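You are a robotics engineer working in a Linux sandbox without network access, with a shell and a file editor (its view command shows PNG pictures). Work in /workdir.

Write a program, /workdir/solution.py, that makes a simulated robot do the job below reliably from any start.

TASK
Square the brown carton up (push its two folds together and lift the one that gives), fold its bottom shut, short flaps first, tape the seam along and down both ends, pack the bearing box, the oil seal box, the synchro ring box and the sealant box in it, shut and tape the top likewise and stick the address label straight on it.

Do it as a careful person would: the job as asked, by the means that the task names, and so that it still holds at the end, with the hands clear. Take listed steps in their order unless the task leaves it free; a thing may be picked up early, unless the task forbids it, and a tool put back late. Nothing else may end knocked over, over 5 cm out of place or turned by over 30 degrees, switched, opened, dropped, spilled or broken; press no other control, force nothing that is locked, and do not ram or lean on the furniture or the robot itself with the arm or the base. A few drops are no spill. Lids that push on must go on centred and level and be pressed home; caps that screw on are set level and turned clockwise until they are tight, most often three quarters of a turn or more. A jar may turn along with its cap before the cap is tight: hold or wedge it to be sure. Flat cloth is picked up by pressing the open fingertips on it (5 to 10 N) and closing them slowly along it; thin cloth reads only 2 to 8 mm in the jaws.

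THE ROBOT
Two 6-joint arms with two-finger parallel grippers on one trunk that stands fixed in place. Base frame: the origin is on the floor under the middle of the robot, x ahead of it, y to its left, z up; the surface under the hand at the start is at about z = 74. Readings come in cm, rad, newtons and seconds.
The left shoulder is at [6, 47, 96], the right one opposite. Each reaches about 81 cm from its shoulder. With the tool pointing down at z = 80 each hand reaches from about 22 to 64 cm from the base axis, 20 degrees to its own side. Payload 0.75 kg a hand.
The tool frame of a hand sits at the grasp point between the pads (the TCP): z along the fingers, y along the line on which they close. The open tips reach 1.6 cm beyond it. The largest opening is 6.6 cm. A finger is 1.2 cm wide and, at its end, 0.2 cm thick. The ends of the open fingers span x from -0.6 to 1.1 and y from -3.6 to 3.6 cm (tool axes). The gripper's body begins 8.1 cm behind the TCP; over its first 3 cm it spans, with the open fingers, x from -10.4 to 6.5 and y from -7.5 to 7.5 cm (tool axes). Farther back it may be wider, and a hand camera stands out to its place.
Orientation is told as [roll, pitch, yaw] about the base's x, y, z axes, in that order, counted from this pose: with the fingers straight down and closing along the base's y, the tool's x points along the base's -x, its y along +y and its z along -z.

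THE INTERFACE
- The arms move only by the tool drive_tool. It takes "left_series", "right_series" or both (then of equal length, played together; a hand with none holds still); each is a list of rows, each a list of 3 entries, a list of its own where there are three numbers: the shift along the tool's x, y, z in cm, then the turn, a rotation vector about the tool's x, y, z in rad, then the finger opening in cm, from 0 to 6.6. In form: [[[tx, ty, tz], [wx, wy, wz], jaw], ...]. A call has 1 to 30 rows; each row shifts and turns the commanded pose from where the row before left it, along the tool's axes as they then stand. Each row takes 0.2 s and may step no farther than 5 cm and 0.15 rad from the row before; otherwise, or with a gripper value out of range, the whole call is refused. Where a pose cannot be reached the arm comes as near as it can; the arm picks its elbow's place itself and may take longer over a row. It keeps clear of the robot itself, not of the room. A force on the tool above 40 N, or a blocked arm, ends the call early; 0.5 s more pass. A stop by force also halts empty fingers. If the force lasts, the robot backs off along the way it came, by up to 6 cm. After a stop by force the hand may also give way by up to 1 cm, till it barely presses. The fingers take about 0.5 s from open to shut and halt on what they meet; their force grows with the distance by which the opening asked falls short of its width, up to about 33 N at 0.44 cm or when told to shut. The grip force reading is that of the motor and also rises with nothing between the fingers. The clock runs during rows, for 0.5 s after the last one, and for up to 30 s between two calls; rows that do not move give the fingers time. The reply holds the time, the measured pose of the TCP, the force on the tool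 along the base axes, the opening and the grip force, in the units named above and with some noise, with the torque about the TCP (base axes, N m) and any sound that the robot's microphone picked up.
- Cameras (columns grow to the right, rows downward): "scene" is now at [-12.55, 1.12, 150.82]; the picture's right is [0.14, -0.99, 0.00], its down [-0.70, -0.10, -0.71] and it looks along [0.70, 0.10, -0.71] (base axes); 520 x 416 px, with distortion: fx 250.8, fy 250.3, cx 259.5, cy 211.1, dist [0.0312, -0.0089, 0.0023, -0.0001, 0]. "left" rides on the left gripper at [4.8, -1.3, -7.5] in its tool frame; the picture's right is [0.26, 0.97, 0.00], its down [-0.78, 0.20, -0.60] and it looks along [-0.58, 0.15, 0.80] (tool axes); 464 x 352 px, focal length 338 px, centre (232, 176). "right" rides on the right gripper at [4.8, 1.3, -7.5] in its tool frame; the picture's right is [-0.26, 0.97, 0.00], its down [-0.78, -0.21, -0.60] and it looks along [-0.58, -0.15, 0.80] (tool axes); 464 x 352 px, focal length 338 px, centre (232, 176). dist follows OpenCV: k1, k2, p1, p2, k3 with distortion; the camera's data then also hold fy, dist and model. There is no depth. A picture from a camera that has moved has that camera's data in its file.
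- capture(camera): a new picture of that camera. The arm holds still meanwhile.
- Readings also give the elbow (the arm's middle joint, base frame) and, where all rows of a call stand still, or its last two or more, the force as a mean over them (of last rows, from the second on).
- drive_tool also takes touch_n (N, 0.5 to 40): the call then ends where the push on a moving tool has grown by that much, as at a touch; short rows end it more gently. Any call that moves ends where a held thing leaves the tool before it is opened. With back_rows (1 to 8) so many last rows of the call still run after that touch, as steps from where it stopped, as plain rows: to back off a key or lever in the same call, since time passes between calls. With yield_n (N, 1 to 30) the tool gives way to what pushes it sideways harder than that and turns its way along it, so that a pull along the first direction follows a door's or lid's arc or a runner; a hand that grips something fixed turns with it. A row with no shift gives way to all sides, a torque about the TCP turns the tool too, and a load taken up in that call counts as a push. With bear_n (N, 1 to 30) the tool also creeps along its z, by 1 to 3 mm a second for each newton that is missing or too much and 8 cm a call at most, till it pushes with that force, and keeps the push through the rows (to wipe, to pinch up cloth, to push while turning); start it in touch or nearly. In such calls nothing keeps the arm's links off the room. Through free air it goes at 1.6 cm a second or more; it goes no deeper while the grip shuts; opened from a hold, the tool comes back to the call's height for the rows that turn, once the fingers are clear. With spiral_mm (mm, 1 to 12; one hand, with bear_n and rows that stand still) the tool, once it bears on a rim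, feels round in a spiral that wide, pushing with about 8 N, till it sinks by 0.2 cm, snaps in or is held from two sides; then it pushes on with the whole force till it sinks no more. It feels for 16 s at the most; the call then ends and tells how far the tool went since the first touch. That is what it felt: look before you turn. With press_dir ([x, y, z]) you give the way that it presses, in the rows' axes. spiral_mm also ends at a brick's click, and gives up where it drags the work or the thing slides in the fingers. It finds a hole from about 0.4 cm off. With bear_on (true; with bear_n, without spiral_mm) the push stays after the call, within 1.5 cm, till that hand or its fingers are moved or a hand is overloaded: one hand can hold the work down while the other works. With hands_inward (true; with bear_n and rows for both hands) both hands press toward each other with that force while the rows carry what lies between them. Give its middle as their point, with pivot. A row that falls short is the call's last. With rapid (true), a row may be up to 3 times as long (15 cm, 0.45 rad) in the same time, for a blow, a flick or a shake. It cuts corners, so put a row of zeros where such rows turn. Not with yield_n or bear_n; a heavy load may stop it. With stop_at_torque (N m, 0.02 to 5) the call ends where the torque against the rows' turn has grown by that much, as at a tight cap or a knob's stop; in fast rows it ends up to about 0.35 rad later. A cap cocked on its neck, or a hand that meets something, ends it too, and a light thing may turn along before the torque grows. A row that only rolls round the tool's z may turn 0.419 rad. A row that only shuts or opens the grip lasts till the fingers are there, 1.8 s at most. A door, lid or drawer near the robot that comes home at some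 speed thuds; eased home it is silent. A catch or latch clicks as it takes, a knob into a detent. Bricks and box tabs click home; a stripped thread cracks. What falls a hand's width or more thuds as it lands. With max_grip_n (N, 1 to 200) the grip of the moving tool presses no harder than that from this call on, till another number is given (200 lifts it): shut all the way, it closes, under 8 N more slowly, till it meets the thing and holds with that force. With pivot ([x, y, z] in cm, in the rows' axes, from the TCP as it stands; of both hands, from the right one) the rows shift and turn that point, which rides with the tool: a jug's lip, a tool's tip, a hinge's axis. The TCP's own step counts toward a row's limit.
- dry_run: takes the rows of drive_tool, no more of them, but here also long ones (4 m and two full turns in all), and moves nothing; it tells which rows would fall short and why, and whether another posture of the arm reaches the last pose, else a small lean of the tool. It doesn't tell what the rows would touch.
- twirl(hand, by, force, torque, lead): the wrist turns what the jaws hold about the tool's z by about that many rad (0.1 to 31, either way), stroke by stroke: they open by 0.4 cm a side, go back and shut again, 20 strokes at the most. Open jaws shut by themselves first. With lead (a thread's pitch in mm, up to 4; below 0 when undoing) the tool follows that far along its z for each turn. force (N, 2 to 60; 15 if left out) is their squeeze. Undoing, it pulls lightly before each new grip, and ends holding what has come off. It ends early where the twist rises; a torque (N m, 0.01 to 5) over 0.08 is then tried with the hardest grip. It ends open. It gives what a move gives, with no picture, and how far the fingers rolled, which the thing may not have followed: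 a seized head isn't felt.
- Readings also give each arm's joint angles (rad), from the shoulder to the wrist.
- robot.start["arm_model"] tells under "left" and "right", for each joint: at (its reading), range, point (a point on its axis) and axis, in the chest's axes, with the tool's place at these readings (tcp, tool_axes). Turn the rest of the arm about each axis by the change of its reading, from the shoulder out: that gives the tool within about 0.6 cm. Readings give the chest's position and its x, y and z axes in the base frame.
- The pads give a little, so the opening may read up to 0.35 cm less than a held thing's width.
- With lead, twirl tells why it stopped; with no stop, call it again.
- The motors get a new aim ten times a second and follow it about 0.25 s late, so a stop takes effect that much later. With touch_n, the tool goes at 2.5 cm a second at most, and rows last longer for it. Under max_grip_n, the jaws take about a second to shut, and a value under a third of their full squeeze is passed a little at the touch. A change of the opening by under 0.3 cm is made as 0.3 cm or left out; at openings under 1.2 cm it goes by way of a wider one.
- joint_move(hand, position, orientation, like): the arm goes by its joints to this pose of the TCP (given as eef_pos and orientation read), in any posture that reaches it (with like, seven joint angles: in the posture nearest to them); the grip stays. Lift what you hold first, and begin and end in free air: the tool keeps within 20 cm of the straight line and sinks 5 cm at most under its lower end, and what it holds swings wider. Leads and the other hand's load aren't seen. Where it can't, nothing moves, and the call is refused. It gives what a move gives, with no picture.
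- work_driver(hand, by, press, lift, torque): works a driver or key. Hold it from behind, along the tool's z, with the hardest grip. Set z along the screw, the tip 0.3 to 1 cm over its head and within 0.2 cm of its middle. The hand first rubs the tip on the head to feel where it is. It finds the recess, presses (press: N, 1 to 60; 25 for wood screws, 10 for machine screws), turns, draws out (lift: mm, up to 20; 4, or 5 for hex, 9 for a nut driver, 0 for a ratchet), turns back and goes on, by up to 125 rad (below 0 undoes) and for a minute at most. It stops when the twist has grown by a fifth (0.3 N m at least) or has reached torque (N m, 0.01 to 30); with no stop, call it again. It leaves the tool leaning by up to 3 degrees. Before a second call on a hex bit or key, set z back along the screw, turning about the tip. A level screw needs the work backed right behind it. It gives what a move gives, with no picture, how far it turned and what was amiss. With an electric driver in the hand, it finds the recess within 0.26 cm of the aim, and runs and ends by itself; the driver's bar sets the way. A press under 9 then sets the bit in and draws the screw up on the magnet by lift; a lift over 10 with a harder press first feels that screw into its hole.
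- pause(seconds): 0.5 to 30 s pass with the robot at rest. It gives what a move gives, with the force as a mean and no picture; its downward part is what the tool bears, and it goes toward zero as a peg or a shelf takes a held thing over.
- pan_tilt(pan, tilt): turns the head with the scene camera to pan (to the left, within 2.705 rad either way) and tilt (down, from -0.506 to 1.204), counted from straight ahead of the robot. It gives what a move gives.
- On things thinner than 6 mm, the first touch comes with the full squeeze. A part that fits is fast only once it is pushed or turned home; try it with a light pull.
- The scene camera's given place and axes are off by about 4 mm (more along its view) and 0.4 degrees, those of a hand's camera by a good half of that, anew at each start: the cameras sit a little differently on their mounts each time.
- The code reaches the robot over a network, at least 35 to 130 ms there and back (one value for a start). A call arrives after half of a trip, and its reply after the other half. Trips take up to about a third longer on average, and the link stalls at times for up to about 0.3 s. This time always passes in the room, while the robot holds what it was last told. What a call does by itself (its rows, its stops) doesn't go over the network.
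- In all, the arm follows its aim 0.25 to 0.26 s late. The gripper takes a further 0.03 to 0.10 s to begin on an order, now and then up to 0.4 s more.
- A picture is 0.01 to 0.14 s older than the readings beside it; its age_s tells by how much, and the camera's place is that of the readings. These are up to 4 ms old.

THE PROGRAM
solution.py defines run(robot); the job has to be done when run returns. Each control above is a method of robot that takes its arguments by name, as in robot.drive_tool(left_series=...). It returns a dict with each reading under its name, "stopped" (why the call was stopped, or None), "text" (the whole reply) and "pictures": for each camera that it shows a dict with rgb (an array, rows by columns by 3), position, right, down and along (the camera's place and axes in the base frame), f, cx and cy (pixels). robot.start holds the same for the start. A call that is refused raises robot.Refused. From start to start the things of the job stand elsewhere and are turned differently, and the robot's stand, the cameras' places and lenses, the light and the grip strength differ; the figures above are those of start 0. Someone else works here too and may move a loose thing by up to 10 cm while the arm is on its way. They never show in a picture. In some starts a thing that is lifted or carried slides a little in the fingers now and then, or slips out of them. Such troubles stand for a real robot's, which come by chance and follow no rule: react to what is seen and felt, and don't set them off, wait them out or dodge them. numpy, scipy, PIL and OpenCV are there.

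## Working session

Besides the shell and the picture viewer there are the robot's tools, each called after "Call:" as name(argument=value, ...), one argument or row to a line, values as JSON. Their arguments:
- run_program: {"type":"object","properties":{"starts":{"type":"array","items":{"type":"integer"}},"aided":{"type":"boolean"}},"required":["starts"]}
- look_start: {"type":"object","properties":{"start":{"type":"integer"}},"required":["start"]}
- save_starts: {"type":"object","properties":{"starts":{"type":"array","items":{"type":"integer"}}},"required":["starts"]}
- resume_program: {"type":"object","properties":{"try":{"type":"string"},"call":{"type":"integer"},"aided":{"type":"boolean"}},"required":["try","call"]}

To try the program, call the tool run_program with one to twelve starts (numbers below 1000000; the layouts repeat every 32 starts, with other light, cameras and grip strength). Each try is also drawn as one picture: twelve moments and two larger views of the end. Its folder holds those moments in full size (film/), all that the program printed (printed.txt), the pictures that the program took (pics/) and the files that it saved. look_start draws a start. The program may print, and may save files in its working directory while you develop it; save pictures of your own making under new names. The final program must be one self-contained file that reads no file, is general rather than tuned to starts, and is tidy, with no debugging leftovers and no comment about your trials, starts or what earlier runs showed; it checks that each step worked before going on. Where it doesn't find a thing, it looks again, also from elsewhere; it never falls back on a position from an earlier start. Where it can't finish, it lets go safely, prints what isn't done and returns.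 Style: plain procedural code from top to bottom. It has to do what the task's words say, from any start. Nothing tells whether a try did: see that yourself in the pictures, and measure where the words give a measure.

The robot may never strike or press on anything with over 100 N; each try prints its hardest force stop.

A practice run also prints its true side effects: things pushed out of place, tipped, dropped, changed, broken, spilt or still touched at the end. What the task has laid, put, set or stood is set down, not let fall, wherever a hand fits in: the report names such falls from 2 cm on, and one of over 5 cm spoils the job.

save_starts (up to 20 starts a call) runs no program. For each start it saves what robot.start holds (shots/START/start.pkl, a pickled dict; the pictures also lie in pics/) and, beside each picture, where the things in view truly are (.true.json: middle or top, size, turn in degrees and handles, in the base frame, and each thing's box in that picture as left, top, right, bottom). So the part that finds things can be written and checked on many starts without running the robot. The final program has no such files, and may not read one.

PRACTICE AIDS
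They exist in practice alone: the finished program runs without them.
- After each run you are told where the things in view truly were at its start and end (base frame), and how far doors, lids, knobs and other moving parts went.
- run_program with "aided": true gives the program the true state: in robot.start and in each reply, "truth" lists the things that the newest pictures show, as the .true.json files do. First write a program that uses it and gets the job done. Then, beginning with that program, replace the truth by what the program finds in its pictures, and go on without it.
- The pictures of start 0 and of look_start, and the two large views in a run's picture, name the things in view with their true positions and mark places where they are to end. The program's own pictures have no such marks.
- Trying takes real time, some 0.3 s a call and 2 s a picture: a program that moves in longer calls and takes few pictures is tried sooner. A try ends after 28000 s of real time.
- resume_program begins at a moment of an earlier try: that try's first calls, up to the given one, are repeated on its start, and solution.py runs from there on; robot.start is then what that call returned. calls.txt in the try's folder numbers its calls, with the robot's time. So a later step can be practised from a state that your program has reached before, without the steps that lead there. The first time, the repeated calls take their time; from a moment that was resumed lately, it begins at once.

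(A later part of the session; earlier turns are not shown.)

```bash
cd /workdir; cat src/a_core.py src/b_see.py
```

```text
"""Erect, tape, pack, close and label a carton with a two-armed robot. Lengths in cm, angles in rad."""
import cv2
import numpy as np
from scipy import ndimage, optimize
from scipy.spatial.transform import Rotation

TABLE = 74.0
UP = np.array([0.0, 0.0, 1.0])
HANDS = ('left', 'right')
SIDE = {'left': 1, 'right': -1}

# The arms
SHOULDER = {'left': np.array([6.0, 47.0, 96.0]), 'right': np.array([6.0, -47.0, 96.0])}
UPPER_ARM, FOREARM, WRIST_TO_TCP, ELBOW_KINK = 30.59, 30.0, 20.0, 0.196
TCP_TO_TIP = 1.6
OPEN = 6.6
POINTING_DOWN = np.diag([-1.0, 1.0, -1.0])
# Balls that cover a hand, in tool axes: x, y, z, radius
HAND_BALLS = np.array([[0, s * y, z, r] for s in (-1, 1) for y, z, r in
                       ((0.3, 0.6, 1.0), (3.3, 0.6, 1.0), (1.5, -2, 1.6), (4.0, -2, 1.6), (2, -5.5, 2.3),
                        (4.8, -5.5, 2.3), (2, -10.3, 3.0), (5.4, -10.3, 3.0))]
                      + [[-8, 0, -11, 3.0], [-4.5, 0, -13.5, 3.0], [4.8, 0, -9, 2.2], [0, 0, -15, 3.8], [0, 0, -20, 3.8]])
# Edges of the left arm's foot on the robot's base, as x, y of both ends
BASE_TOP, BASE_COLOUR = 83.3, np.array([1.0, 1.0, 1.04])
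ARM_FOOT = np.array([[2.5, 37.25, 9.5, 37.25], [10.75, 37.55, 15.35, 42.15], [1.5, 37.8, -2.1, 41.4],
                     [3.7, 41.25, 8.3, 41.25], [9.2, 41.5, 12.2, 44.5], [3.1, 41.8, 0.9, 44.0]])

# The carton, measured between its creases
LENGTH, WIDTH, HEIGHT, FLAP, CARD = 22.0, 15.0, 10.1, 7.5, 0.35

state = {}


class Failed(Exception):
    """A step can't be done; the message says which."""


class Again(Failed):
    """A step has not worked, but may when it is begun anew."""


def need(condition, trouble):
    if not condition:
        raise Again(trouble)


# ---------------------------------------------------------------- geometry

def vec(*values):
    return np.array(values, float)


def unit(v):
    return np.asarray(v, float) / np.linalg.norm(v)


def level(v):
    return np.asarray(v, float) * (1, 1, 0)


def heading(angle):
    return vec(np.cos(angle), np.sin(angle), 0)


def bearing(v):
    return np.arctan2(v[1], v[0])


def wrap(angle, period=2 * np.pi):
    return (angle + period / 2) % period - period / 2


def turn(axis, angle):
    return Rotation.from_rotvec(unit(axis) * angle).as_matrix()


def rotvec(R):
    return Rotation.from_matrix(R).as_rotvec()


def frame(z, y):
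    z = unit(z)
    y = unit(y - z * (y @ z))
    return np.stack([np.cross(y, z), y, z], 1)


def tilted(toward, tilt, roll=0.0):
    """Tool axes with the fingers tilted from straight down toward a level direction, closing level at roll 0."""
    return frame(-UP * np.cos(tilt) + toward * np.sin(tilt), np.cross(UP, toward)) @ turn(UP, roll)


def tip_at(point, R, *jaw):
    """The pose that has the middle of the fingertips at a point."""
    return (np.asarray(point, float) - TCP_TO_TIP * R[:, 2], R) + jaw


# ---------------------------------------------------------------- kinematics

def joints_for(hand, p, R, flip=False):
    """Waist, shoulder, elbow and three wrist angles for a pose."""
    wrist = p - WRIST_TO_TCP * R[:, 2] - SHOULDER[hand]
    bend = np.arccos(np.clip((wrist @ wrist - UPPER_ARM ** 2 - FOREARM ** 2) / (2 * UPPER_ARM * FOREARM), -1, 1))
    lean = (np.arctan2(np.hypot(*wrist[:2]), wrist[2])
            - np.arctan2(FOREARM * np.sin(bend), UPPER_ARM + FOREARM * np.cos(bend)))
    M = (turn(UP, bearing(wrist)) @ turn((0, 1, 0), lean + bend)).T @ R
    twist, pitch, roll = np.arctan2(M[1, 2], M[0, 2]), np.arccos(np.clip(M[2, 2], -1, 1)), np.arctan2(M[2, 1], -M[2, 0])
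    if flip:
        twist, pitch, roll = wrap(twist + np.pi), -pitch, wrap(roll + np.pi)
    return vec(bearing(wrist), lean - ELBOW_KINK, bend + ELBOW_KINK, twist, pitch, roll)


def slack(hand, p, R, flip=False):
    """How far a pose is inside the joint ranges; below 0 it is out of reach."""
    q = joints_for(hand, p, R, flip)
    return min(1.2 - q[1], q[2] - 0.55, 3.05 - q[2], 3.05 - abs(q[3]), 2.15 - q[4], q[4] + 1.8, 3.05 - abs(q[5]))


def comfort(hand, poses, flip=False):
    """How far a series of poses keeps from the joints' limits, and from making a joint jump."""
    q = np.array([joints_for(hand, *pose[:2], flip) for pose in poses])
    return min(min(slack(hand, *pose[:2], flip) for pose in poses), 0.3 * (1.3 - np.abs(np.diff(q, axis=0)).max()))


def arm_at(hand, q):
    """TCP, tool axes and the forearm's direction for rows of joint angles."""
    q = np.atleast_2d(q)
    upper = Rotation.from_euler('ZY', np.stack([q[:, 0], q[:, 1] + ELBOW_KINK], 1)).as_matrix()
    fore = Rotation.from_euler('ZY', np.stack([q[:, 0], q[:, 1] + q[:, 2]], 1)).as_matrix()
    R = fore @ Rotation.from_euler('ZYZ', q[:, 3:]).as_matrix()
    p = SHOULDER[hand] + UPPER_ARM * upper[:, :, 2] + FOREARM * fore[:, :, 2] + WRIST_TO_TCP * R[:, :, 2]
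    return p, R, fore[:, :, 2]


def arm_balls(hand, q):
    """Centres (rows by balls by 3) and radii of balls that cover the hand and forearm."""
    p, R, fore = arm_at(hand, q)
    centres = p[:, None] + np.einsum('nij,kj->nki', R, HAND_BALLS[:, :3])
    forearm = centres[:, -1:] - fore[:, None] * vec(6, 12, 18, 24, 30)[:, None]
    return np.concatenate([centres, forearm], 1), np.r_[HAND_BALLS[:, 3], [3.6] * 5]


def plan_distance(points, *names):
    """How far points are from the nearest of some obstacles, seen from above."""
    return np.min([np.linalg.norm(np.maximum(np.abs(level(points - middle) @ axes) - np.asarray(size) / 2, 0), axis=-1)
                   for middle, axes, size in map(state['obstacles'].get, names)], 0)


def clearance(hand, q):
    """For rows of joint angles, the least distance to the furniture, the things and the other arm."""
    centres, radii = arm_balls(hand, q)
    nearest = np.full(len(centres), 99.0)
    for middle, axes, size in state['obstacles'].values():
        outside = np.abs((centres - middle) @ axes) - np.asarray(size) / 2
        distance = np.linalg.norm(np.maximum(outside, 0), axis=2) + np.minimum(outside.max(2), 0)
        nearest = np.minimum(nearest, (distance - radii).min(1))
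    others, other_radii = arm_balls(other(hand), joints(other(hand)))
    between = np.linalg.norm(centres[:, :, None] - others[0], axis=3) - radii[:, None] - other_radii
    return np.minimum(nearest, between.min((1, 2)))


# ---------------------------------------------------------------- readings

def other(hand):
    return 'left' if hand == 'right' else 'right'


def measured(hand):
    reply = state['reply']
    return (np.array(reply[hand + '_eef_pos'], float),
            Rotation.from_euler('xyz', reply[hand + '_orientation']).as_matrix() @ POINTING_DOWN)


def tip(hand):
    p, R = measured(hand)
    return p + TCP_TO_TIP * R[:, 2]


def gap(hand):
    return state['reply'][hand + '_finger_gap']


def joints(hand):
    q = state['reply'][hand + '_joint angles']
    sign = -SIDE[hand]
    return vec(sign * q[0], q[1], q[3], sign * q[4], q[5], sign * q[6])


# ---------------------------------------------------------------- motion
# For each hand, 'goal' is the pose wanted, 'trim' the shift and turn added to it against sag and
# friction, 'sag' the part of that which it needs in free air, and 'aim' the pose that the robot was last told.

def begin(robot):
    state.update(robot=robot, reply=robot.start, goal={}, aim={}, trim={}, sag={}, heard='', jaw={h: OPEN for h in HANDS})
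    state.update({'camera error': np.zeros(6), 'white balance': {camera: 1.0 for camera in HANDS + ('scene',)}})
    state['obstacles'] = {'table': (vec(60, 0, TABLE - 10), np.eye(3), (200, 300, 20)),
                          'robot base': (vec(-2.2, 0, 73.3), np.eye(3), (40, 120, 20)),
                          'leaflet and wall': (vec(92, 0, 90), np.eye(3), (40, 300, 32))}
    for hand in HANDS:
        restart(hand, measured(hand))


def restart(hand, pose):
    state['goal'][hand] = state['aim'][hand] = pose
    state['trim'][hand] = np.zeros(6)
    state['sag'][hand] = 0.0


def drive(paths, **options):
    """Play rows of (position, axes, opening) for one hand or both; returns why the robot stopped, if it did."""
    for first in range(0, max(map(len, paths.values())), 30):
        series = {}
        for hand, path in paths.items():
            rows = []
            for p1, R1, jaw in path[first:first + 30]:
                p, R = state['aim'][hand]
                rows.append([(R.T @ (p1 - p)).tolist(), rotvec(R.T @ R1).tolist(), float(jaw)])
                state['aim'][hand] = (p1, R1)
            series[hand + '_series'] = rows
        reply = state['reply'] = state['robot'].drive_tool(**series, **options)
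        state['heard'] += ''.join(line for line in reply['text'].splitlines() if line.startswith('heard'))
        if reply['stopped'] or 'out of reach' in reply['text']:
            for hand in paths:
                restart(hand, measured(hand))
            if reply['stopped']:
                keep_pressing([hand for hand in HANDS if hand not in paths])
            return reply['stopped'] or 'out of reach'
    return None


def keep_pressing(hands):
    """A stop lets both arms go slack; give a hand that had no part in it its push back."""
    for hand in hands:
        (p, R), (p_now, R_now) = state['aim'][hand], measured(hand)
        step = [(R_now.T @ (p - state['sag'][hand] * UP - p_now) / 4).tolist(), [0.0] * 3, float(state['jaw'][hand])]
        state['aim'][hand] = (p, R_now)
        state['reply'] = state['robot'].drive_tool(**{hand + '_series': [step] * 4})
        if state['reply']['stopped']:
            for either in HANDS:
                restart(either, measured(either))


def move(speed=12.0, spin=0.6, **arguments):
    """Straight moves: left= and right= take a pose (position, axes[, opening]) or a list of them."""
    routes = {h: arguments.pop(h) for h in HANDS if h in arguments}
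    routes = {h: [route] if isinstance(route, tuple) else route for h, route in routes.items()}
    last = {h: state['aim'][h] for h in routes}
    paths = {h: [] for h in routes}
    for i in range(max(map(len, routes.values()))):
        steps = {}
        for hand, route in routes.items():
            p, R, *jaw = route[min(i, len(route) - 1)]
            state['goal'][hand], trim = (p, R), state['trim'][hand]
            state['jaw'][hand] = jaw[0] if jaw else state['jaw'][hand]
            R = Rotation.from_rotvec(trim[3:]).as_matrix() @ R
            steps[hand] = (p + trim[:3] - last[hand][0], rotvec(last[hand][1].T @ R))
        seconds = max(max(np.linalg.norm(d) / speed, np.linalg.norm(w) / spin) for d, w in steps.values())
        count = max(1, int(np.ceil(seconds / 0.2)))
        for hand, (d, w) in steps.items():
            p, R = last[hand][:2]
            paths[hand] += [(p + d * k / count, R @ Rotation.from_rotvec(w * k / count).as_matrix(), state['jaw'][hand])
                            for k in range(1, count + 1)]
            last[hand] = paths[hand][-1]
    return drive(paths, **arguments)


def correct(hand, pressing=(), gain=0.8):
    """Add what the hand misses its goal by to its trim, except along the directions in which it presses."""
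    (p, R), (p_now, R_now) = state['goal'][hand], measured(hand)
    miss = p - p_now
    for direction in pressing:
        miss = miss - direction * (miss @ direction)
    limit = np.repeat([6.5, 0.15], 3)
    state['trim'][hand] = np.clip(state['trim'][hand] + gain * np.r_[miss, rotvec(R @ R_now.T)], -limit, limit)
    if not pressing:
        state['sag'][hand] = np.clip(state['trim'][hand][2], 0, 1.3)


def steer(hand, poses, speed=8.0, pressing=()):
    """Go through the poses one call at a time, correcting after each. Joint friction alone can stop a call, so
    a stopped one is tried once more."""
    for pose in poses:
        trim = state['trim'][hand]
        if move(speed, **{hand: pose}):
            state['trim'][hand] = trim
            if move(speed / 2, **{hand: pose}):
                return
        correct(hand, pressing)


def stand_firm(hand):
    """Let a hand that presses on something push back against what moves it aside."""
    if np.linalg.norm(level(measured(hand)[0] - state['goal'][hand][0])) > 0.25:
        correct(hand, [UP], 1.0)
        move(5, **{hand: state['goal'][hand]})


def press_down(hand, depth=4.2):
    """Aim a hand that rests on something so far below where it is, or less far where that is too much."""
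    goal, trim = state['goal'][hand], state['trim'][hand].copy()
    for _ in range(5):
        trim[2] = measured(hand)[0][2] - depth - goal[0][2]
        state['trim'][hand] = trim.copy()
        if move(4, **{hand: goal}):
            depth *= 0.85
        elif measured(hand)[0][2] - state['aim'][hand][0][2] > depth - 0.4:
            break


def bear_down(hand, pose):
    """Keep the push that the hand exerts, and add to it till the hand is down at the pose."""
    state['trim'][hand][:3] = state['aim'][hand][0] - pose[0]
    for _ in range(4):
        move(5, **{hand: pose})
        if measured(hand)[0][2] < pose[0][2] + 0.15:
            break
        correct(hand, gain=1.0)


def shifted(hand, by, *jaw):
    p, R = state['goal'][hand]
    return (p + by, R) + jaw


def withdraw(hand, *shifts):
    """Take a hand away through shifts from where it is; where the arm can't go straight, by its joints."""
    p, R = state['goal'][hand]
    if move(8, **{hand: [(p + shift, R) for shift in shifts]}):
        for shift in shifts:
            if (p + shift)[2] > measured(hand)[0][2] + 1:
                joint_move(hand, raised(hand, joints_for(hand, p + shift, R, joints(hand)[4] < 0), 0))


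def set_jaw(hand, opening, **options):
    state['jaw'][hand] = opening
    return drive({hand: [state['aim'][hand] + (opening,)] * 4}, **options)


def joint_move(hand, q):
    """Go to joint angles along a straight line in joint space, in halves where the robot refuses the whole."""
    p, R, _ = arm_at(hand, q)
    sign = -SIDE[hand]
    like = [float(a) for a in (sign * q[0], q[1], 0.0, q[2], sign * q[3], q[4], sign * q[5])]
    try:
        state['reply'] = state['robot'].joint_move(
            hand=hand, position=p[0].tolist(), like=like,
            orientation=Rotation.from_matrix(R[0] @ POINTING_DOWN).as_euler('xyz').tolist())
    except state['robot'].Refused as refusal:
        if np.abs(q - joints(hand)).max() < 0.4:
            raise Again('the %s arm has no way on: %s' % (hand, refusal))
        joint_move(hand, (q + joints(hand)) / 2)
        joint_move(hand, q)
        return
    restart(hand, measured(hand) if state['reply']['stopped'] else (p[0], R[0]))
    if state['reply']['stopped']:
        keep_pressing([other(hand)])


def raised(hand, q, lift):
    """Joint angles with the tool higher up, and drawn toward the shoulder as far as that takes."""
    p, R, _ = arm_at(hand, q)
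    wrist = p[0] - WRIST_TO_TCP * R[0][:, 2] + lift * UP - SHOULDER[hand]
    wrist[:2] *= min(1.0, np.sqrt(max(57.0 ** 2 - wrist[2] ** 2, 400)) / np.hypot(*wrist[:2]))
    lifted = joints_for(hand, SHOULDER[hand] + wrist + WRIST_TO_TCP * R[0][:, 2], R[0], q[4] < 0)
< truncated lines 364-486 >
...v2.circle(picture['clear'], pixel, int(radius * pixels_per_cm(picture, centre) + 0.5), 0, -1)
        dark = (picture['hsv'][..., 1] < 0.2) & (picture['hsv'][..., 2] < 0.6)
        picture['clear'][cv2.dilate(dark.astype(np.uint8), np.ones((5, 5))) == 0] = 1
    picture['edges'] = {0: edges * picture['clear'][..., None]}
    return picture


def coloured(picture, colour):
    first, second = (picture['chroma'] @ np.float32(bound[:2]) > bound[2] for bound in COLOURS[colour])
    return (first & second).astype(np.uint8)


def whitish(picture):
    hsv = picture['hsv']
    return ((hsv[..., 1] < 0.25) & (hsv[..., 2] > 0.85 * np.percentile(hsv[::2, ::2, 2], 99))).astype(np.uint8)


def cuboid(middle, size):
    """The six faces of an upright box, its top last."""
    square = vec((-1, -1), (1, -1), (1, 1), (-1, 1))
    faces = [np.roll(np.c_[square, [side] * 4], axis, 1) for axis in (1, 2, 0) for side in (-1, 1)]
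    return np.asarray(middle) + np.array(faces) * np.asarray(size) / 2


def line(p, q, count):
    """The outline of a straight edge."""
    return np.linspace(p, q, 2 * count + 1)[1::2], np.tile(np.subtract(q, p) / count, (count, 1))


def circle(middle, radius, count=24):
    """The outline of a level circle."""
    angles = np.linspace(0, 2 * np.pi, count, endpoint=False)
    ring = np.stack([np.cos(angles), np.sin(angles), 0 * angles], 1) * radius
    return middle + ring, np.cross(UP, ring) * 2 * np.pi / count


def joined(outlines):
    return [np.concatenate(part) for part in zip(*outlines)]


def outline(faces, eye, step=1.0):
    """Points along the edges of faces that an eye sees, each with the piece of edge that it stands for."""
    starts, sides = faces.reshape(-1, 3), (np.roll(faces, -1, 1) - faces).reshape(-1, 3)
    _, once = np.unique(np.round(2 * starts + sides, 1) + 0.0, axis=0, return_index=True)
    starts, sides = starts[once], sides[once]
    counts = np.ceil(np.linalg.norm(sides, axis=1) / step).astype(int)
    index = np.repeat(np.arange(len(sides)), counts)
    pieces = sides[index] / counts[index, None]
    points = starts[index] + pieces * (np.arange(len(index)) - (np.cumsum(counts) - counts)[index] + 0.5)[:, None]
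    rays = (eye - points) / np.linalg.norm(eye - points, axis=1, keepdims=True)
    a, b = faces[:, 1] - faces[:, 0], faces[:, 3] - faces[:, 0]
    into_face = np.linalg.inv(np.stack([a, b, np.cross(a, b)], 2))
    origin = (points - faces[:, :1]) @ into_face.transpose(0, 2, 1)
    way = rays @ into_face.transpose(0, 2, 1)
    distance = -origin[..., 2] / np.where(np.abs(way[..., 2]) < 1e-9, 1e-9, way[..., 2])
    hit = origin[..., :2] + distance[..., None] * way[..., :2]
    seen = ~((distance > 0.2) & (np.abs(hit - 0.5).max(2) < 0.5)).any(0)
    return points[seen], pieces[seen]


def rigid(faces, step=1.0):
    return lambda eye: outline(faces, eye, step)


def agreement(picture, points, pieces, blur=0, shifts=np.zeros((1, 3))):
    """For each shift of an outline, how many pixels of it lie on edges; also how many pixels of it are in view."""
    blur = round(2 * blur) / 2 if blur > 0.6 else 0
    if blur not in picture['edges']:
        picture['edges'][blur] = cv2.GaussianBlur(picture['edges'][0], (0, 0), blur)
    pixels = project(picture, points)
    dx, dy = (project(picture, points + pieces) - pixels).T
    length = np.hypot(dx, dy) + 1e-6
    wanted = np.stack([dy * dy - dx * dx, -2 * dx * dy], 1) / length[:, None]
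    found = sample(picture['edges'][blur], project(picture, points + shifts[:, None]))
    return found.reshape(len(shifts), -1) @ wanted.ravel(), length @ sample(picture['clear'], pixels) + 1e-6


def fit_place(picture, model, middle, yaw, reach, swing, step=1.0):
    """Slide and turn a model, up to reach and swing from a guess, to where it fits the edges best.
    model(eye) gives its outline in its own axes. Returns the middle, the yaw and the share of outline found."""
    def search(middle, yaws, reach, step):
        steps = np.arange(-round(reach / step), round(reach / step) + 1) * step
        shifts = np.stack(np.meshgrid(steps, steps, [0.0]), -1).reshape(-1, 3)
        found = []
        for i, angle in enumerate(yaws):
            Q = turn(UP, angle)
            if i == 0 or step == first_step:
                points, pieces = model((picture['position'] - middle) @ Q)
            every = 2 if len(shifts) > 100 else 1
            on_edges, in_view = agreement(picture, middle + points[::every] @ Q.T, pieces[::every] @ Q.T,
                                          0.6 * step * pixels_per_cm(picture, middle), shifts)
            found.append((on_edges.max() / in_view, middle + shifts[on_edges.argmax()], angle))
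        return sorted(found, key=lambda entry: -entry[0])

    first_step = step
    radius = np.linalg.norm(level(model(picture['position'] - middle)[0]), axis=1).max()
    count = np.ceil(swing * radius / (1.5 * step))
    results = []
    for share, middle, yaw in search(middle, yaw + np.linspace(-swing, swing, int(2 * count + 1)), reach, step)[:3]:
        for step in first_step * vec(0.45, 0.25, 0.1):
            share, middle, yaw = search(middle, yaw + vec(0, -1.6, 1.6) * step / radius, 2 * step, step)[0]
        results.append((middle, yaw, share))
    return max(results, key=lambda result: result[2])


def fit_edges(picture, model, guess, spread, blurs):
    """The parameters, within about their spread of a guess, for which the outline model(parameters) lies best on
    the edges; also the share of it that is found."""
    def cost(x, blur):
        on_edges, in_view = agreement(picture, *model(guess + x * spread), blur)
        return 0.003 * x @ x - on_edges[0] / in_view

    x = np.zeros(len(guess))
    for blur in blurs:
        simplex = x + 0.7 * blur / blurs[0] * (np.eye(len(x) + 1)[:, 1:] - 0.3)
        fit = optimize.minimize(cost, x, (blur,), 'Nelder-Mead', options=dict(initial_simplex=simplex, maxfev=60, xatol=0.02))
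        x = fit.x
    return guess + x * spread, -fit.fun


def fit_silhouette(picture, rim, corners, guess, spread):
    """The parameters for which the hull of corners(parameters) passes through the rim pixels, and by how many
    pixels it misses them. Spread tells how far each parameter is likely to be from the guess."""
    def misses(parameters):
        pixels = project(picture, corners(parameters))
        hull = pixels[cv2.convexHull(pixels.astype(np.float32), returnPoints=False)[:, 0]]
        sides = np.roll(hull, -1, 0) - hull
        normals = sides[:, ::-1] * (1, -1) / (np.linalg.norm(sides, axis=1, keepdims=True) + 1e-9)
        return np.r_[(rim @ normals.T - (hull * normals).sum(1)).max(1), 3 * (parameters - guess) / spread]

    parameters = guess
    for loss, scale in (('soft_l1', 5.0), ('cauchy', 1.5)):
        fit = optimize.least_squares(misses, parameters, loss=loss, f_scale=scale, x_scale=spread, max_nfev=15, ftol=1e-3)
        parameters = fit.x
    return parameters, np.median(np.abs(fit.fun))


def patches(picture, mask, z, region, bridge, area):
    """The middles of a mask's patches of about an area, seen on a level plane within a region (x, y, reach).
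    Gaps narrower than the bridge don't part a patch."""
    step = 0.3
    steps = np.arange(-region[2], region[2], step)
    grid = np.stack(np.broadcast_arrays(region[0] + steps[:, None], region[1] + steps, z), -1)
    plan = (sample(mask.astype(np.float32), project(picture, grid)) > 0.5).astype(np.uint8)
    count, labels = cv2.connectedComponents(cv2.dilate(plan, np.ones((int(bridge / step) | 1,) * 2)))
    found = []
    for label in np.flatnonzero(np.bincount(labels[plan > 0], minlength=count) > 12):
        hull = cv2.moments(cv2.convexHull(np.argwhere((labels == label) & (plan > 0)).astype(np.float32)))
        if 0.25 * area < hull['m00'] * step ** 2 < 2.5 * area:
            found.append(grid[0, 0] + step * vec(hull['m10'], hull['m01'], 0) / hull['m00'])
    return found


def share_in(picture, mask, points):
    """The share of points, of those in view, that fall in a mask."""
    pixels = project(picture, points).reshape(-1, 2)
    clear = sample(picture['clear'], pixels)
    return sample(mask.astype(np.float32), pixels) @ clear / (clear.sum() + 1e-6)


def calibrate():
    """Find how the scene camera sits on its mount from where it sees the feet of the robot's own arms."""
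    state['camera error'] = np.zeros(6)
    picture = look()
    base = np.array([(x, y, BASE_TOP) for x in range(2, 16) for y in range(-30, 30)])
    grey = np.median(sample(picture['rgb'], project(picture, base)), 0) / BASE_COLOUR
    state['white balance']['scene'] = grey.mean() / grey
    steps = np.arange(-1.8, 1.8, 0.07)
    shifts = np.stack(np.meshgrid(steps, steps, [0.0]), -1).reshape(-1, 3)
    feet, seen = [], []
    for side in (1, -1):
        ends = np.insert(ARM_FOOT.reshape(-1, 2, 2) * (1, side), 2, BASE_TOP, axis=2)
        points, pieces = joined(line(p, q, 10) for p, q in ends)
        on_edges, in_view = agreement(picture, points, pieces, 1.0, shifts)
        if in_view > 40 and on_edges.max() > 0.25 * in_view:
            feet.append(points.mean(0))
            seen.append(project(picture, feet[-1] + shifts[on_edges.argmax()]))
    if feet:
        spread = vec(0.2, 0.2, 0.3, 0.004, 0.004, 0.004)
        state['camera error'] = optimize.least_squares(
            lambda error: np.r_[(project(remounted(picture, error), feet) - seen).ravel() / 0.35, error / spread],
            np.zeros(6), x_scale=spread).x


def seek(what, finder, free_hands=HANDS):
    """Look for a thing with the scene camera; failing that, take the free hands away and look from other sides."""
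    for pan in (None, HEAD_PAN + 0.35, HEAD_PAN - 0.35, HEAD_PAN):
        if pan is not None:
            for hand in free_hands:
                park(hand)
            turn_head(pan)
        found = finder(look())
        if found is not None:
            if pan not in (None, HEAD_PAN):
                turn_head(HEAD_PAN)
            return found
    raise Failed('%s is nowhere to be seen' % what)


# ---------------------------------------------------------------- seeing the carton
# state['carton'] tells where and how the carton is expected: the place on the table under its middle, its yaw, its
# attitude and its shape. The shape, in degrees, is the angle between the walls, the fold of each of the four upper
# flaps, and the fold of the lower ones.

FLAP_NAMES = ('right', 'far', 'left', 'near')
STANDING = np.eye(3)
LYING = np.array([[1.0, 0, 0], [0, 0, -1], [0, 1, 0]])
ON_END = np.array([[0.0, 0, -1], [0, 1, 0], [1, 0, 0]])


def carton_faces(carton):
    """The walls and flaps, each wall followed by its two flaps, around the carton's place and along its yaw."""
    a, b = (LENGTH + CARD) * heading(0), WIDTH * heading(np.radians(carton['walls'])) + vec(0, CARD, 0)
    corners = np.array([-a - b, a - b, a + b, b - a]) / 2
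    faces = []
    for i, name in enumerate(FLAP_NAMES):
        p, q = corners[i], corners[(i + 1) % 4]
        along, height = unit(q - p), HEIGHT / 2 - CARD * (i % 2)
        faces.append([p - height * UP, q - height * UP, q + height * UP, p + height * UP])
        for end, angle in ((1, np.radians(carton[name])), (-1, np.radians(carton['lower']))):
            hinge = np.array([p + 0.3 * along, q - 0.3 * along]) + end * (height + CARD / 2 * np.sin(angle)) * UP
            width = FLAP * (end * np.cos(angle) * UP + np.sin(angle) * vec(-along[1], along[0], 0))
            faces.append([hinge[0], hinge[1], hinge[1] + width, hinge[0] + width])
    faces = np.array(faces) @ carton['attitude'].T
    return faces + (0.1 - faces[..., 2].min()) * UP


def fit_carton(picture, carton, ranges, reach, swing):
    """Fit the carton's place and yaw, and those angles of its shape that have ranges to be sought in."""
    def merit(trial):
        faces = trial['place'] + carton_faces(trial) @ turn(UP, trial['yaw']).T
        on_edges, in_view = agreement(picture, *outline(faces, picture['position'], 1.5))
        return on_edges[0] - 0.2 * in_view

    for step in (1.0, 0.5):
        place, yaw, share = fit_place(picture, rigid(carton_faces(carton), 1.5), carton['place'], carton['yaw'],
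                                      reach, swing, step)
        carton = dict(carton, place=place, yaw=yaw, share=share)
        for name, (low, high) in ranges.items():
            angles = np.arange(low, high + 1, 3.0) if step == 1 else np.clip(carton[name] + vec(-3, -1.5, 0, 1.5, 3), low, high)
            carton = max((dict(carton, **{name: angle}) for angle in angles), key=merit)
        reach, swing = 1.0, 0.04
    return carton


def find_carton(picture, ranges, reach=11.0, swing=0.45):
    """The carton as expected, or moved by up to reach and swing; or None."""
    expected = state['carton']
    guesses = [expected]
    if 'walls' in ranges and expected['attitude'][2, 2] == 0:
        guesses += [dict(expected, walls=angle) for angle in np.arange(ranges['walls'][0] + 2, ranges['walls'][1], 16)
                    if abs(angle - expected['walls']) > 10]
    best = fit_carton(picture, expected, ranges, 2.0, 0.08)
    for guess in guesses:
        if best['share'] > 0.38 and guess is not expected:
            break
        best = max(best, fit_carton(picture, guess, ranges, reach, swing), key=lambda fit: fit['share'] + 0.02 * (fit is best))
    #D saw(best, ranges)
    return best if best['share'] > 0.27 else None


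def note_carton(carton):
    state['carton'] = carton
    corners, Q = carton_faces(carton).reshape(-1, 3), turn(UP, carton['yaw'])
    state['obstacles']['carton'] = (carton['place'] + Q @ (corners.max(0) + corners.min(0)) / 2, Q, np.ptp(corners, axis=0) + 1)


def expect_carton(**changes):
    note_carton(dict(state['carton'], **changes))


def see_carton(free_hands=(), **ranges):
    note_carton(seek('the carton', lambda picture: find_carton(picture, ranges), free_hands))


def confirm_carton():
    """Look once more before touching the carton, as someone may have moved it meanwhile."""
    before = state['carton']
    see_carton()
    if np.linalg.norm(state['carton']['place'] - before['place']) + 10 * abs(state['carton']['yaw'] - before['yaw']) > 1.5:
        raise Again('the carton has been moved')
    note_carton(before)


def confirm_attitude(before):
    """See that the carton has been turned as expected, and has not stayed as it was before."""
    picture = look()
    now, then = (fit_carton(picture, carton, {}, 11.0, 0.45) for carton in (state['carton'], before))
    #D print('attitude %.2f was %.2f' % (now['share'], then['share']))
    if then['share'] > max(now['share'], 0.27):
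        note_carton(then)
        raise Again('the carton has slipped')


def carton_pose():
    """The middle of the carton's walls, and the level direction of its yaw."""
    carton = state['carton']
    return carton['place'] + carton_faces(carton)[::3, :, 2].mean() * UP, heading(carton['yaw'])
```

```bash
cd /workdir; sed -n 362,420p src/a_core.py; sed -n 1,68p src/b_see.py; cat src/b_things.py
```

```text
    wrist[:2] *= min(1.0, np.sqrt(max(57.0 ** 2 - wrist[2] ** 2, 400)) / np.hypot(*wrist[:2]))
    lifted = joints_for(hand, SHOULDER[hand] + wrist + WRIST_TO_TCP * R[0][:, 2], R[0], q[4] < 0)
    if np.abs(lifted[3:] - q[3:]).max() > 1.2 or lifted[4] > 2.1 or np.abs(lifted[3:]).max() > 3.05:
        lifted[3:] = q[3:]
    return lifted


def travel(hand, pose, flip=False):
    """Go from free air to a pose in free air, lifting the way as far as it takes to pass clear of everything."""
    if slack(hand, *pose[:2], flip) < -0.1:
        raise Failed('the %s arm does not reach %s' % (hand, np.round(pose[0])))
    start, end = joints(hand), joints_for(hand, *pose[:2], flip)
    along = np.linspace(0, 1, 24)[:, None]
    at_start, at_end = clearance(hand, start)[0], clearance(hand, end)[0]
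    best = None
    for first, second in sorted(((a, b) for a in range(0, 36, 7) for b in range(0, 36, 7)), key=sum):
        stops = [start] + [raised(hand, q, lift) for q, lift in ((start, first), (end, second)) if lift] + [end]
        q = np.concatenate([a + (b - a) * along for a, b in zip(stops, stops[1:])])
        wanted = np.minimum(4.0, np.minimum(at_start - 0.5 + 6 * np.abs(q - start).max(1),
                                            at_end - 0.5 + 6 * np.abs(q - end).max(1)))
        spare = (clearance(hand, q) - wanted).min()
        if best is None or spare > best[0]:
            best = (spare, stops)
        if spare >= 0:
            break
    for q in best[1][1:]:
        joint_move(hand, q)
    if len(pose) > 2 and pose[2] != state['jaw'][hand]:
        set_jaw(hand, pose[2])


def park(hand):
    """Put a hand up at its own side, out of the way and out of the scene camera's view of the work."""
    place = vec(30, 50 * SIDE[hand], 108)
    if np.linalg.norm(measured(hand)[0] - place) > 5:
        travel(hand, (place, tilted(heading(0), 0.5)))


def viewing(hand, eye, target):
    """The most comfortable pose that has a hand's camera at one point, looking at another."""
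    place, along = vec(4.8, -1.3 * SIDE[hand], -7.5), vec(-0.58, 0.15 * SIDE[hand], 0.8)
    mount = frame(along, vec(0, 1, 0))
    axes = [frame(target - eye, vec(0.6, 0.8, 0)) @ turn(UP, spin) @ mount.T for spin in np.arange(0, 6.2, 0.3)]
    return max(((eye - R @ place, R) for R in axes),
               key=lambda pose: min(slack(hand, *pose), 0.05 * clearance(hand, joints_for(hand, *pose))[0]))


def feel_table(hand, pose, heights=(3.0, 1.5)):
    """Lower a hand to a pose that rests on the table; returns how much higher it reads there than expected."""
    p, R = pose[:2]
    steer(hand, [(p + z * UP, R) for z in heights])
    sunk = []
    for z in np.arange(heights[-1] - 0.7, -3.0, -0.5):
        height = measured(hand)[0][2]
        stopped = move(5, **{hand: (p + z * UP, R)})
        sunk.append(height - measured(hand)[0][2])
        if stopped or sunk[-1] < 0.1 and (max(sunk) > 0.25 or len(sunk) > 2):
            break
    return measured(hand)[0][2] - p[2]


# ---------------------------------------------------------------- pictures
# Things are found by fitting models of them, made of flat four-cornered faces, to the edges in a picture.

HEAD_PAN, HEAD_TILT = -0.1, 0.85
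# A colour's bounds: weights for log(red / green) and log(green / blue), and the least weighted sum
COLOURS = {'red': ((1, -0.55, 0.25), (1, 0, 0.3)),
           'orange': ((0, 1, 0.6), (1, 0, 0.33)),
           'yellow': ((-1.8, 1, 0.2), (1, 0.1, 0.0)),
           'green': ((-1, 0, 0.12), (0, 1, -0.03)),
           'blue': ((0, -1, 0.16), (-1, 0, 0.05))}


def project(picture, points):
    d = (np.asarray(points) - picture['position']) @ np.array([picture[k] for k in ('right', 'down', 'along')]).T
    x, y = d[..., 0] / np.maximum(d[..., 2], 0.1), d[..., 1] / np.maximum(d[..., 2], 0.1)
    if 'dist' in picture:
        k1, k2, p1, p2, k3 = picture['dist']
        r2 = np.minimum(x * x + y * y, 3.0)
        s = 1 + r2 * (k1 + r2 * (k2 + r2 * k3))
        x, y = x * s + 2 * p1 * x * y + p2 * (r2 + 2 * x * x), y * s + p1 * (r2 + 2 * y * y) + 2 * p2 * x * y
    return np.stack([picture['cx'] + picture['f'] * x, picture['cy'] + picture.get('fy', picture['f']) * y], -1)


def pixels_per_cm(picture, point):
    return picture['f'] / max(1.0, (point - picture['position']) @ picture['along'])


def sample(image, pixels):
    rows = pixels.astype(np.float32).reshape(-1, pixels.shape[-2], 2)
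    return cv2.remap(image, rows, None, cv2.INTER_LINEAR).reshape(pixels.shape[:-1] + image.shape[2:])


def turn_head(pan):
    state['reply'] = state['robot'].pan_tilt(pan=pan, tilt=HEAD_TILT)


def remounted(picture, error):
    """The picture's data with its camera shifted and turned by a small error, given in the camera's axes."""
    axes = np.array([picture[k] for k in ('right', 'down', 'along')])
    right, down, along = Rotation.from_rotvec(error[3:]).as_matrix().T @ axes
    return dict(picture, position=picture['position'] + error[:3] @ axes, right=right, down=down, along=along)


def look(camera='scene'):
    """A new picture, with its colours and its edges. An edge is a vector at twice the angle of its normal."""
    picture = state['robot'].capture(camera=camera)['pictures'][camera]
    picture = remounted(picture, state['camera error'] * (camera == 'scene'))
    rgb = picture['rgb'] * np.float32(state['white balance'][camera])
    smooth = cv2.GaussianBlur(rgb, (0, 0), 0.7)
    picture['hsv'] = cv2.cvtColor(smooth / 255, cv2.COLOR_RGB2HSV)
    picture['chroma'] = -np.diff(np.log(smooth + 6), axis=2)
    shades = cv2.transform(np.log(rgb + 12), np.float32([[0.33, 0.33, 0.33], [2, -2, 0], [1, 0.5, -1.5]]))
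    shades = cv2.GaussianBlur(shades, (0, 0), 0.8)
    gx, gy = (cv2.Sobel(shades, -1, a, 1 - a, scale=1 / 8) for a in (1, 0))
    edges = np.dstack([(gx * gx - gy * gy).sum(2), 2 * (gx * gy).sum(2)])
    strength = np.hypot(edges[..., 0], edges[..., 1])
    edges /= (cv2.dilate(strength, np.ones((3, 3))) + 3 * np.median(strength[::3, ::3]))[..., None]
    picture['clear'] = np.ones(rgb.shape[:2], np.float32)
    if camera == 'scene':
        for hand in HANDS:
            centres, radii = arm_balls(hand, joints(hand))
            for centre, radius in zip(centres[0], radii):
                pixel = tuple(int(a) for a in np.clip(project(picture, centre), -999, 999))
                cv2.circle(picture['clear'], pixel, int(radius * pixels_per_cm(picture, centre) + 0.5), 0, -1)
        dark = (picture['hsv'][..., 1] < 0.2) & (picture['hsv'][..., 2] < 0.6)
        picture['clear'][cv2.dilate(dark.astype(np.uint8), np.ones((5, 5))) == 0] = 1


# ---------------------------------------------------------------- seeing the other things

# For each box: its colour and size, where it goes along the carton, and how high what it lies on there is
BOXES = {'bearing box': ('blue', (5.2, 5.2, 2.2), -6.3, 0.0),
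         'oil seal box': ('yellow', (5.5, 5.5, 2.0), 0.0, 0.0),
         'synchro ring box': ('green', (5.6, 5.6, 3.0), 6.5, 0.0),
         'sealant box': ('red', (11.5, 3.4, 2.8), -3.0, 2.2)}
BOARD = (20.0, 26.0, 0.9)
LABEL_LENGTH, LABEL_WIDTH, FEEDER = 11.4, 7.6, (11.8, 12.0, 7.5)
# The tape gun's frame has its origin in the roller, x from the handle toward the roller and z along the roller.
ROLLER_RADIUS, GUN_HALF_WIDTH = 1.2, 2.9
HANDLE = cuboid((-22.8, 3.3, 0), (13.4, 2.2, 3.1))
ROLL = vec(-10.7, 6.05, 0)


def find_box(picture, name, region, floor=TABLE + BOARD[2]):
    """The middle of a box's top and its yaw, or None."""
    colour, size = BOXES[name][:2]
    mask = coloured(picture, colour)
    with_print = mask | cv2.dilate(mask, np.ones((9, 9))) & (picture['hsv'][..., 1] < 0.18)
    found = []
    for spot in patches(picture, mask, floor + size[2] / 2, region, 3.6, 45):
        spot = (patches(picture, with_print, spot[2], (*spot[:2], size[0] / 2 + 3), 3.6, 45) + [spot])[0]
        middle, yaw, share = fit_place(picture, rigid(cuboid(size[2] / 2 * UP, size)), level(spot) + floor * UP, 0.0, 0.3,
                                       np.pi / (4 if size[0] == size[1] else 2), 0.3)
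        inside, around = (middle + outline(cuboid(size[2] / 2 * UP, np.add(size, margin)), picture['position'] - middle)[0]
                          @ turn(UP, yaw).T for margin in (-0.8, 4.0))
        found.append((share + share_in(picture, with_print, inside) - 2 * share_in(picture, mask, around),
                      middle + size[2] * UP, yaw))
    best = max(found, key=lambda entry: entry[0], default=(0,))
    #D if DBGV: print(name, [(round(f[0],2), f[1][:2].round()) for f in found])
    return best[1:] if best[0] > 0.35 else None


def find_gun(picture, region):
    """The roller's middle and the axes of the gun as it lies on the table, or None."""
    def model(eye):
        return joined((outline(HANDLE - ROLL, eye), circle(2.65 * UP, 5.35), circle(2.65 * UP, 3.6),
                       circle(2.65 * UP - ROLL, ROLLER_RADIUS, 8)))

    red, orange = coloured(picture, 'red'), coloured(picture, 'orange')
    for hub in patches(picture, red, TABLE + 5.5, region, 0, 40):
        if share_in(picture, orange, circle(hub, 4.5)[0]) > 0.5:
            middle, yaw, share = fit_place(picture, model, level(hub) + (TABLE + GUN_HALF_WIDTH) * UP, 0.0, 2.0, 0.9, 0.7)
            G = turn(UP, yaw)
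            #D if DBGV: print('gun', share, share_in(picture, red, middle + (0.8 * HANDLE[-1] + 0.2 * HANDLE[-1].mean(0) - ROLL) @ G.T))
            if share > 0.25:
                return middle - G @ ROLL, G
    return None


def grip_on_gun(hold):
    """The hand's pose in the gun's frame. A hold is the TCP's distance from the roller, and how far the handle at
    the TCP and the roller lie beyond the TCP along the fingers."""
    swing = np.arcsin(np.clip((hold[2] - hold[1]) / hold[0], -0.9, 0.9))
    return vec(-hold[0], 3.3, hold[1]), (turn((0, 1, 0), swing) @ POINTING_DOWN).T


def held_gun(hold):
    """The roller's middle and the gun's axes for a hold, as the right hand stands."""
    (p, R), (grip, axes) = measured('right'), grip_on_gun(hold)
    G = R @ axes.T
    return p - G @ grip, G


def see_handle(hold):
    """The hold on the gun as the hand's camera sees it, or None."""
    picture = look('right')
    p, R = measured('right')
    front = np.array([(x, 3.3 + y * side, z) for x in (-24.5, -16.1) for side in (-1, 1) for y, z in ((0.8, 1.55), (1.1, 1.2), (1.1, -1.2))])

    def corners(trial):
        grip, axes = grip_on_gun(trial)
        return p + trial[4] * R[:, 1] + (front - grip) @ (R @ turn(UP, trial[3]) @ axes.T).T

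    red = cv2.morphologyEx(coloured(picture, 'red') & (picture['hsv'][..., 1] > 0.55), cv2.MORPH_OPEN, np.ones((9, 9)))
    rims = [rim[:, 0] for rim in cv2.findContours(red, cv2.RETR_EXTERNAL, cv2.CHAIN_APPROX_NONE)[0] if rim[..., 1].min() < 3]
    rim = max(rims, key=len, default=[])
    if len(rim) < 300:
        return None
    found, miss = fit_silhouette(picture, rim[rim.min(1) > 3][::4], corners, np.r_[hold, 0, 0], vec(1, 1, 3, 0.1, 0.2))
    #D print('   handle', found.round(2), 'miss %.1f' % miss)
    return found[:3] if miss < 3 else None


def see_held_gun(hold):
    """The hold on the gun as the scene camera sees it, edge on, and the share of its outline that is found."""
    picture = look()
    roller, G = held_gun(hold)
    edges = [outline(HANDLE, (picture['position'] - roller) @ G), line((0.8, -0.9, -2.4), (0.8, -0.9, 2.4), 8)]
    for side in (-2.4, 2.4):
        edges += [line((0, -1.2, side), (-6, 1, side), 8), line((-7, 2, side), (-13, 1, side), 8)]
    points, pieces = joined(edges)

    def model(trial):
        roller, G = held_gun(trial)
        return roller + points @ G.T, pieces @ G.T

    return max((fit_edges(picture, model, hold + vec(0, 0, aside), vec(0.8, 0.8, 1.5), (2.5, 1.0)) for aside in (-2.5, 0, 2.5)),
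               key=lambda fit: fit[1])


def see_box_closely(hand, name, top, yaw):
    """The middle of a box's top and its yaw as a hand's camera sees it from close by, or None."""
    picture = look(hand)
    colour, size = BOXES[name][:2]
    body = cuboid(-size[2] / 2 * UP, size)[-2:].reshape(-1, 3)
    corners = lambda place, margin=0.0: place[:3] + (body + margin * level(np.sign(body))) @ turn(UP, place[3]).T
    near = np.zeros(picture['rgb'].shape[:2], np.uint8)
    cv2.fillConvexPoly(near, cv2.convexHull(project(picture, corners(np.r_[top, yaw], 2.5)).astype(np.int32)), 1)
    mask = cv2.morphologyEx(coloured(picture, colour) & near, cv2.MORPH_OPEN, np.ones((5, 5)))
    if mask.sum() < 3 * pixels_per_cm(picture, top) ** 2:
        return None
    cv2.fillConvexPoly(near, cv2.convexHull(cv2.findNonZero(mask)), 2)
    rim = np.argwhere((near == 2) & ndimage.binary_dilation(near < 2) & (cv2.dilate(mask, np.ones((5, 5))) > 0))[::4, ::-1]
    place, miss = fit_silhouette(picture, rim, corners, np.r_[top, yaw], vec(2, 2, 0.5, 0.3))
    #D if DBGV: print('close', name, place - np.r_[top, yaw], 'miss %.1f' % miss, len(rim))
    return (place[:3], place[3]) if miss < 4 else None


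def find_label(picture, z, region, yaw=0.0):
    """The middle of the label, lying level at a height, and the direction of its length; or None."""
    white, face = whitish(picture), cuboid((0, 0, 0), (LABEL_LENGTH, LABEL_WIDTH, 0))[-1:]
    found = []
    for spot in patches(picture, white, z, region, 1.2, 86):
        middle, angle, share = fit_place(picture, rigid(face, 0.7), spot, yaw, 2.0, 0.7, 0.5)
        inside, around = (middle + outline(face * scale, picture['position'])[0] @ turn(UP, angle).T for scale in (0.85, 1.3))
        found.append((share + share_in(picture, white, inside) - 2 * share_in(picture, white, around), middle, heading(angle)))
    best = max(found, key=lambda entry: entry[0], default=(0,))
    #D if DBGV: print('label', [(round(f[0],2), f[1][:2].round()) for f in found])
    return best[1:] if best[0] > 0.7 else None


def see_gun(free_hands=HANDS):
    roller, G = state['gun'] = seek('the tape gun', lambda picture: find_gun(picture, (50, -48, 30)), free_hands)
    state['obstacles']['gun'] = (roller + G @ vec(-7.4, 5.1, 0), G, (17.2, 12.6, 2 * GUN_HALF_WIDTH))
    state['obstacles']['handle'] = (roller + G @ HANDLE.mean((0, 1)), G, np.ptp(HANDLE, axis=(0, 1)))


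def see_label():
    middle, along = state['label'] = seek('the label', lambda picture: find_label(picture, TABLE + FEEDER[2], (63, 6, 28)))
    state['obstacles']['feeder'] = (middle + 2.6 * along - FEEDER[2] / 2 * UP, turn(UP, bearing(along)), FEEDER)


def loose_box(picture, name):
    """The middle of a box's top and its yaw, on the board or on the table; or None."""
    found = find_box(picture, name, (44, 6, 38))
    if found and 'board' in state['obstacles'] and plan_distance(found[0], 'board') > 1:
        found = find_box(picture, name, (*found[0][:2], 10), TABLE)
    inside = found and np.abs((found[0] - state['carton']['place']) @ turn(UP, state['carton']['yaw']))[:2] < (12, 8.5)
    return None if found is None or inside.all() else found


def see_box(name):
    return seek('the ' + name, lambda picture: loose_box(picture, name))


def see_board():
    """Find the boxes, and the board that they lie on."""
    picture = look()
    for name, (_, size, *_) in BOXES.items():
        top, yaw = loose_box(picture, name) or see_box(name)
        state['obstacles'][name] = (top - size[2] / 2 * UP, turn(UP, yaw), size)
    middle = level(np.mean([state['obstacles'][name][0] for name in BOXES], 0)) + TABLE * UP
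    middle, yaw, _ = fit_place(picture, rigid(cuboid(BOARD[2] / 2 * UP, BOARD)[-1:]), middle, 0.0, 3.0, np.pi / 2)
    state['obstacles']['board'] = (middle + 2 * UP, turn(UP, yaw), BOARD[:2] + (4.0,))
    #D print('board', middle, np.degrees(yaw).round(), true_of('order board'))


def survey():
    """Take the arms out of view and find everything."""
    for hand in HANDS:
        park(hand)
    turn_head(HEAD_PAN)
    calibrate()
    state['carton'] = dict.fromkeys(FLAP_NAMES + ('lower',), 0.0)
    state['carton'].update(walls=2.0, attitude=LYING, place=vec(43, -22, TABLE), yaw=-1.5)
    note_carton(seek('the carton', lambda picture: find_carton(picture, {}, 20.0, 0.75)))
    see_gun()
    see_label()
    see_board()
    #D print('gun', state['obstacles']['gun'][0], 'label', state['label'][0], 'work place', free_place())
```

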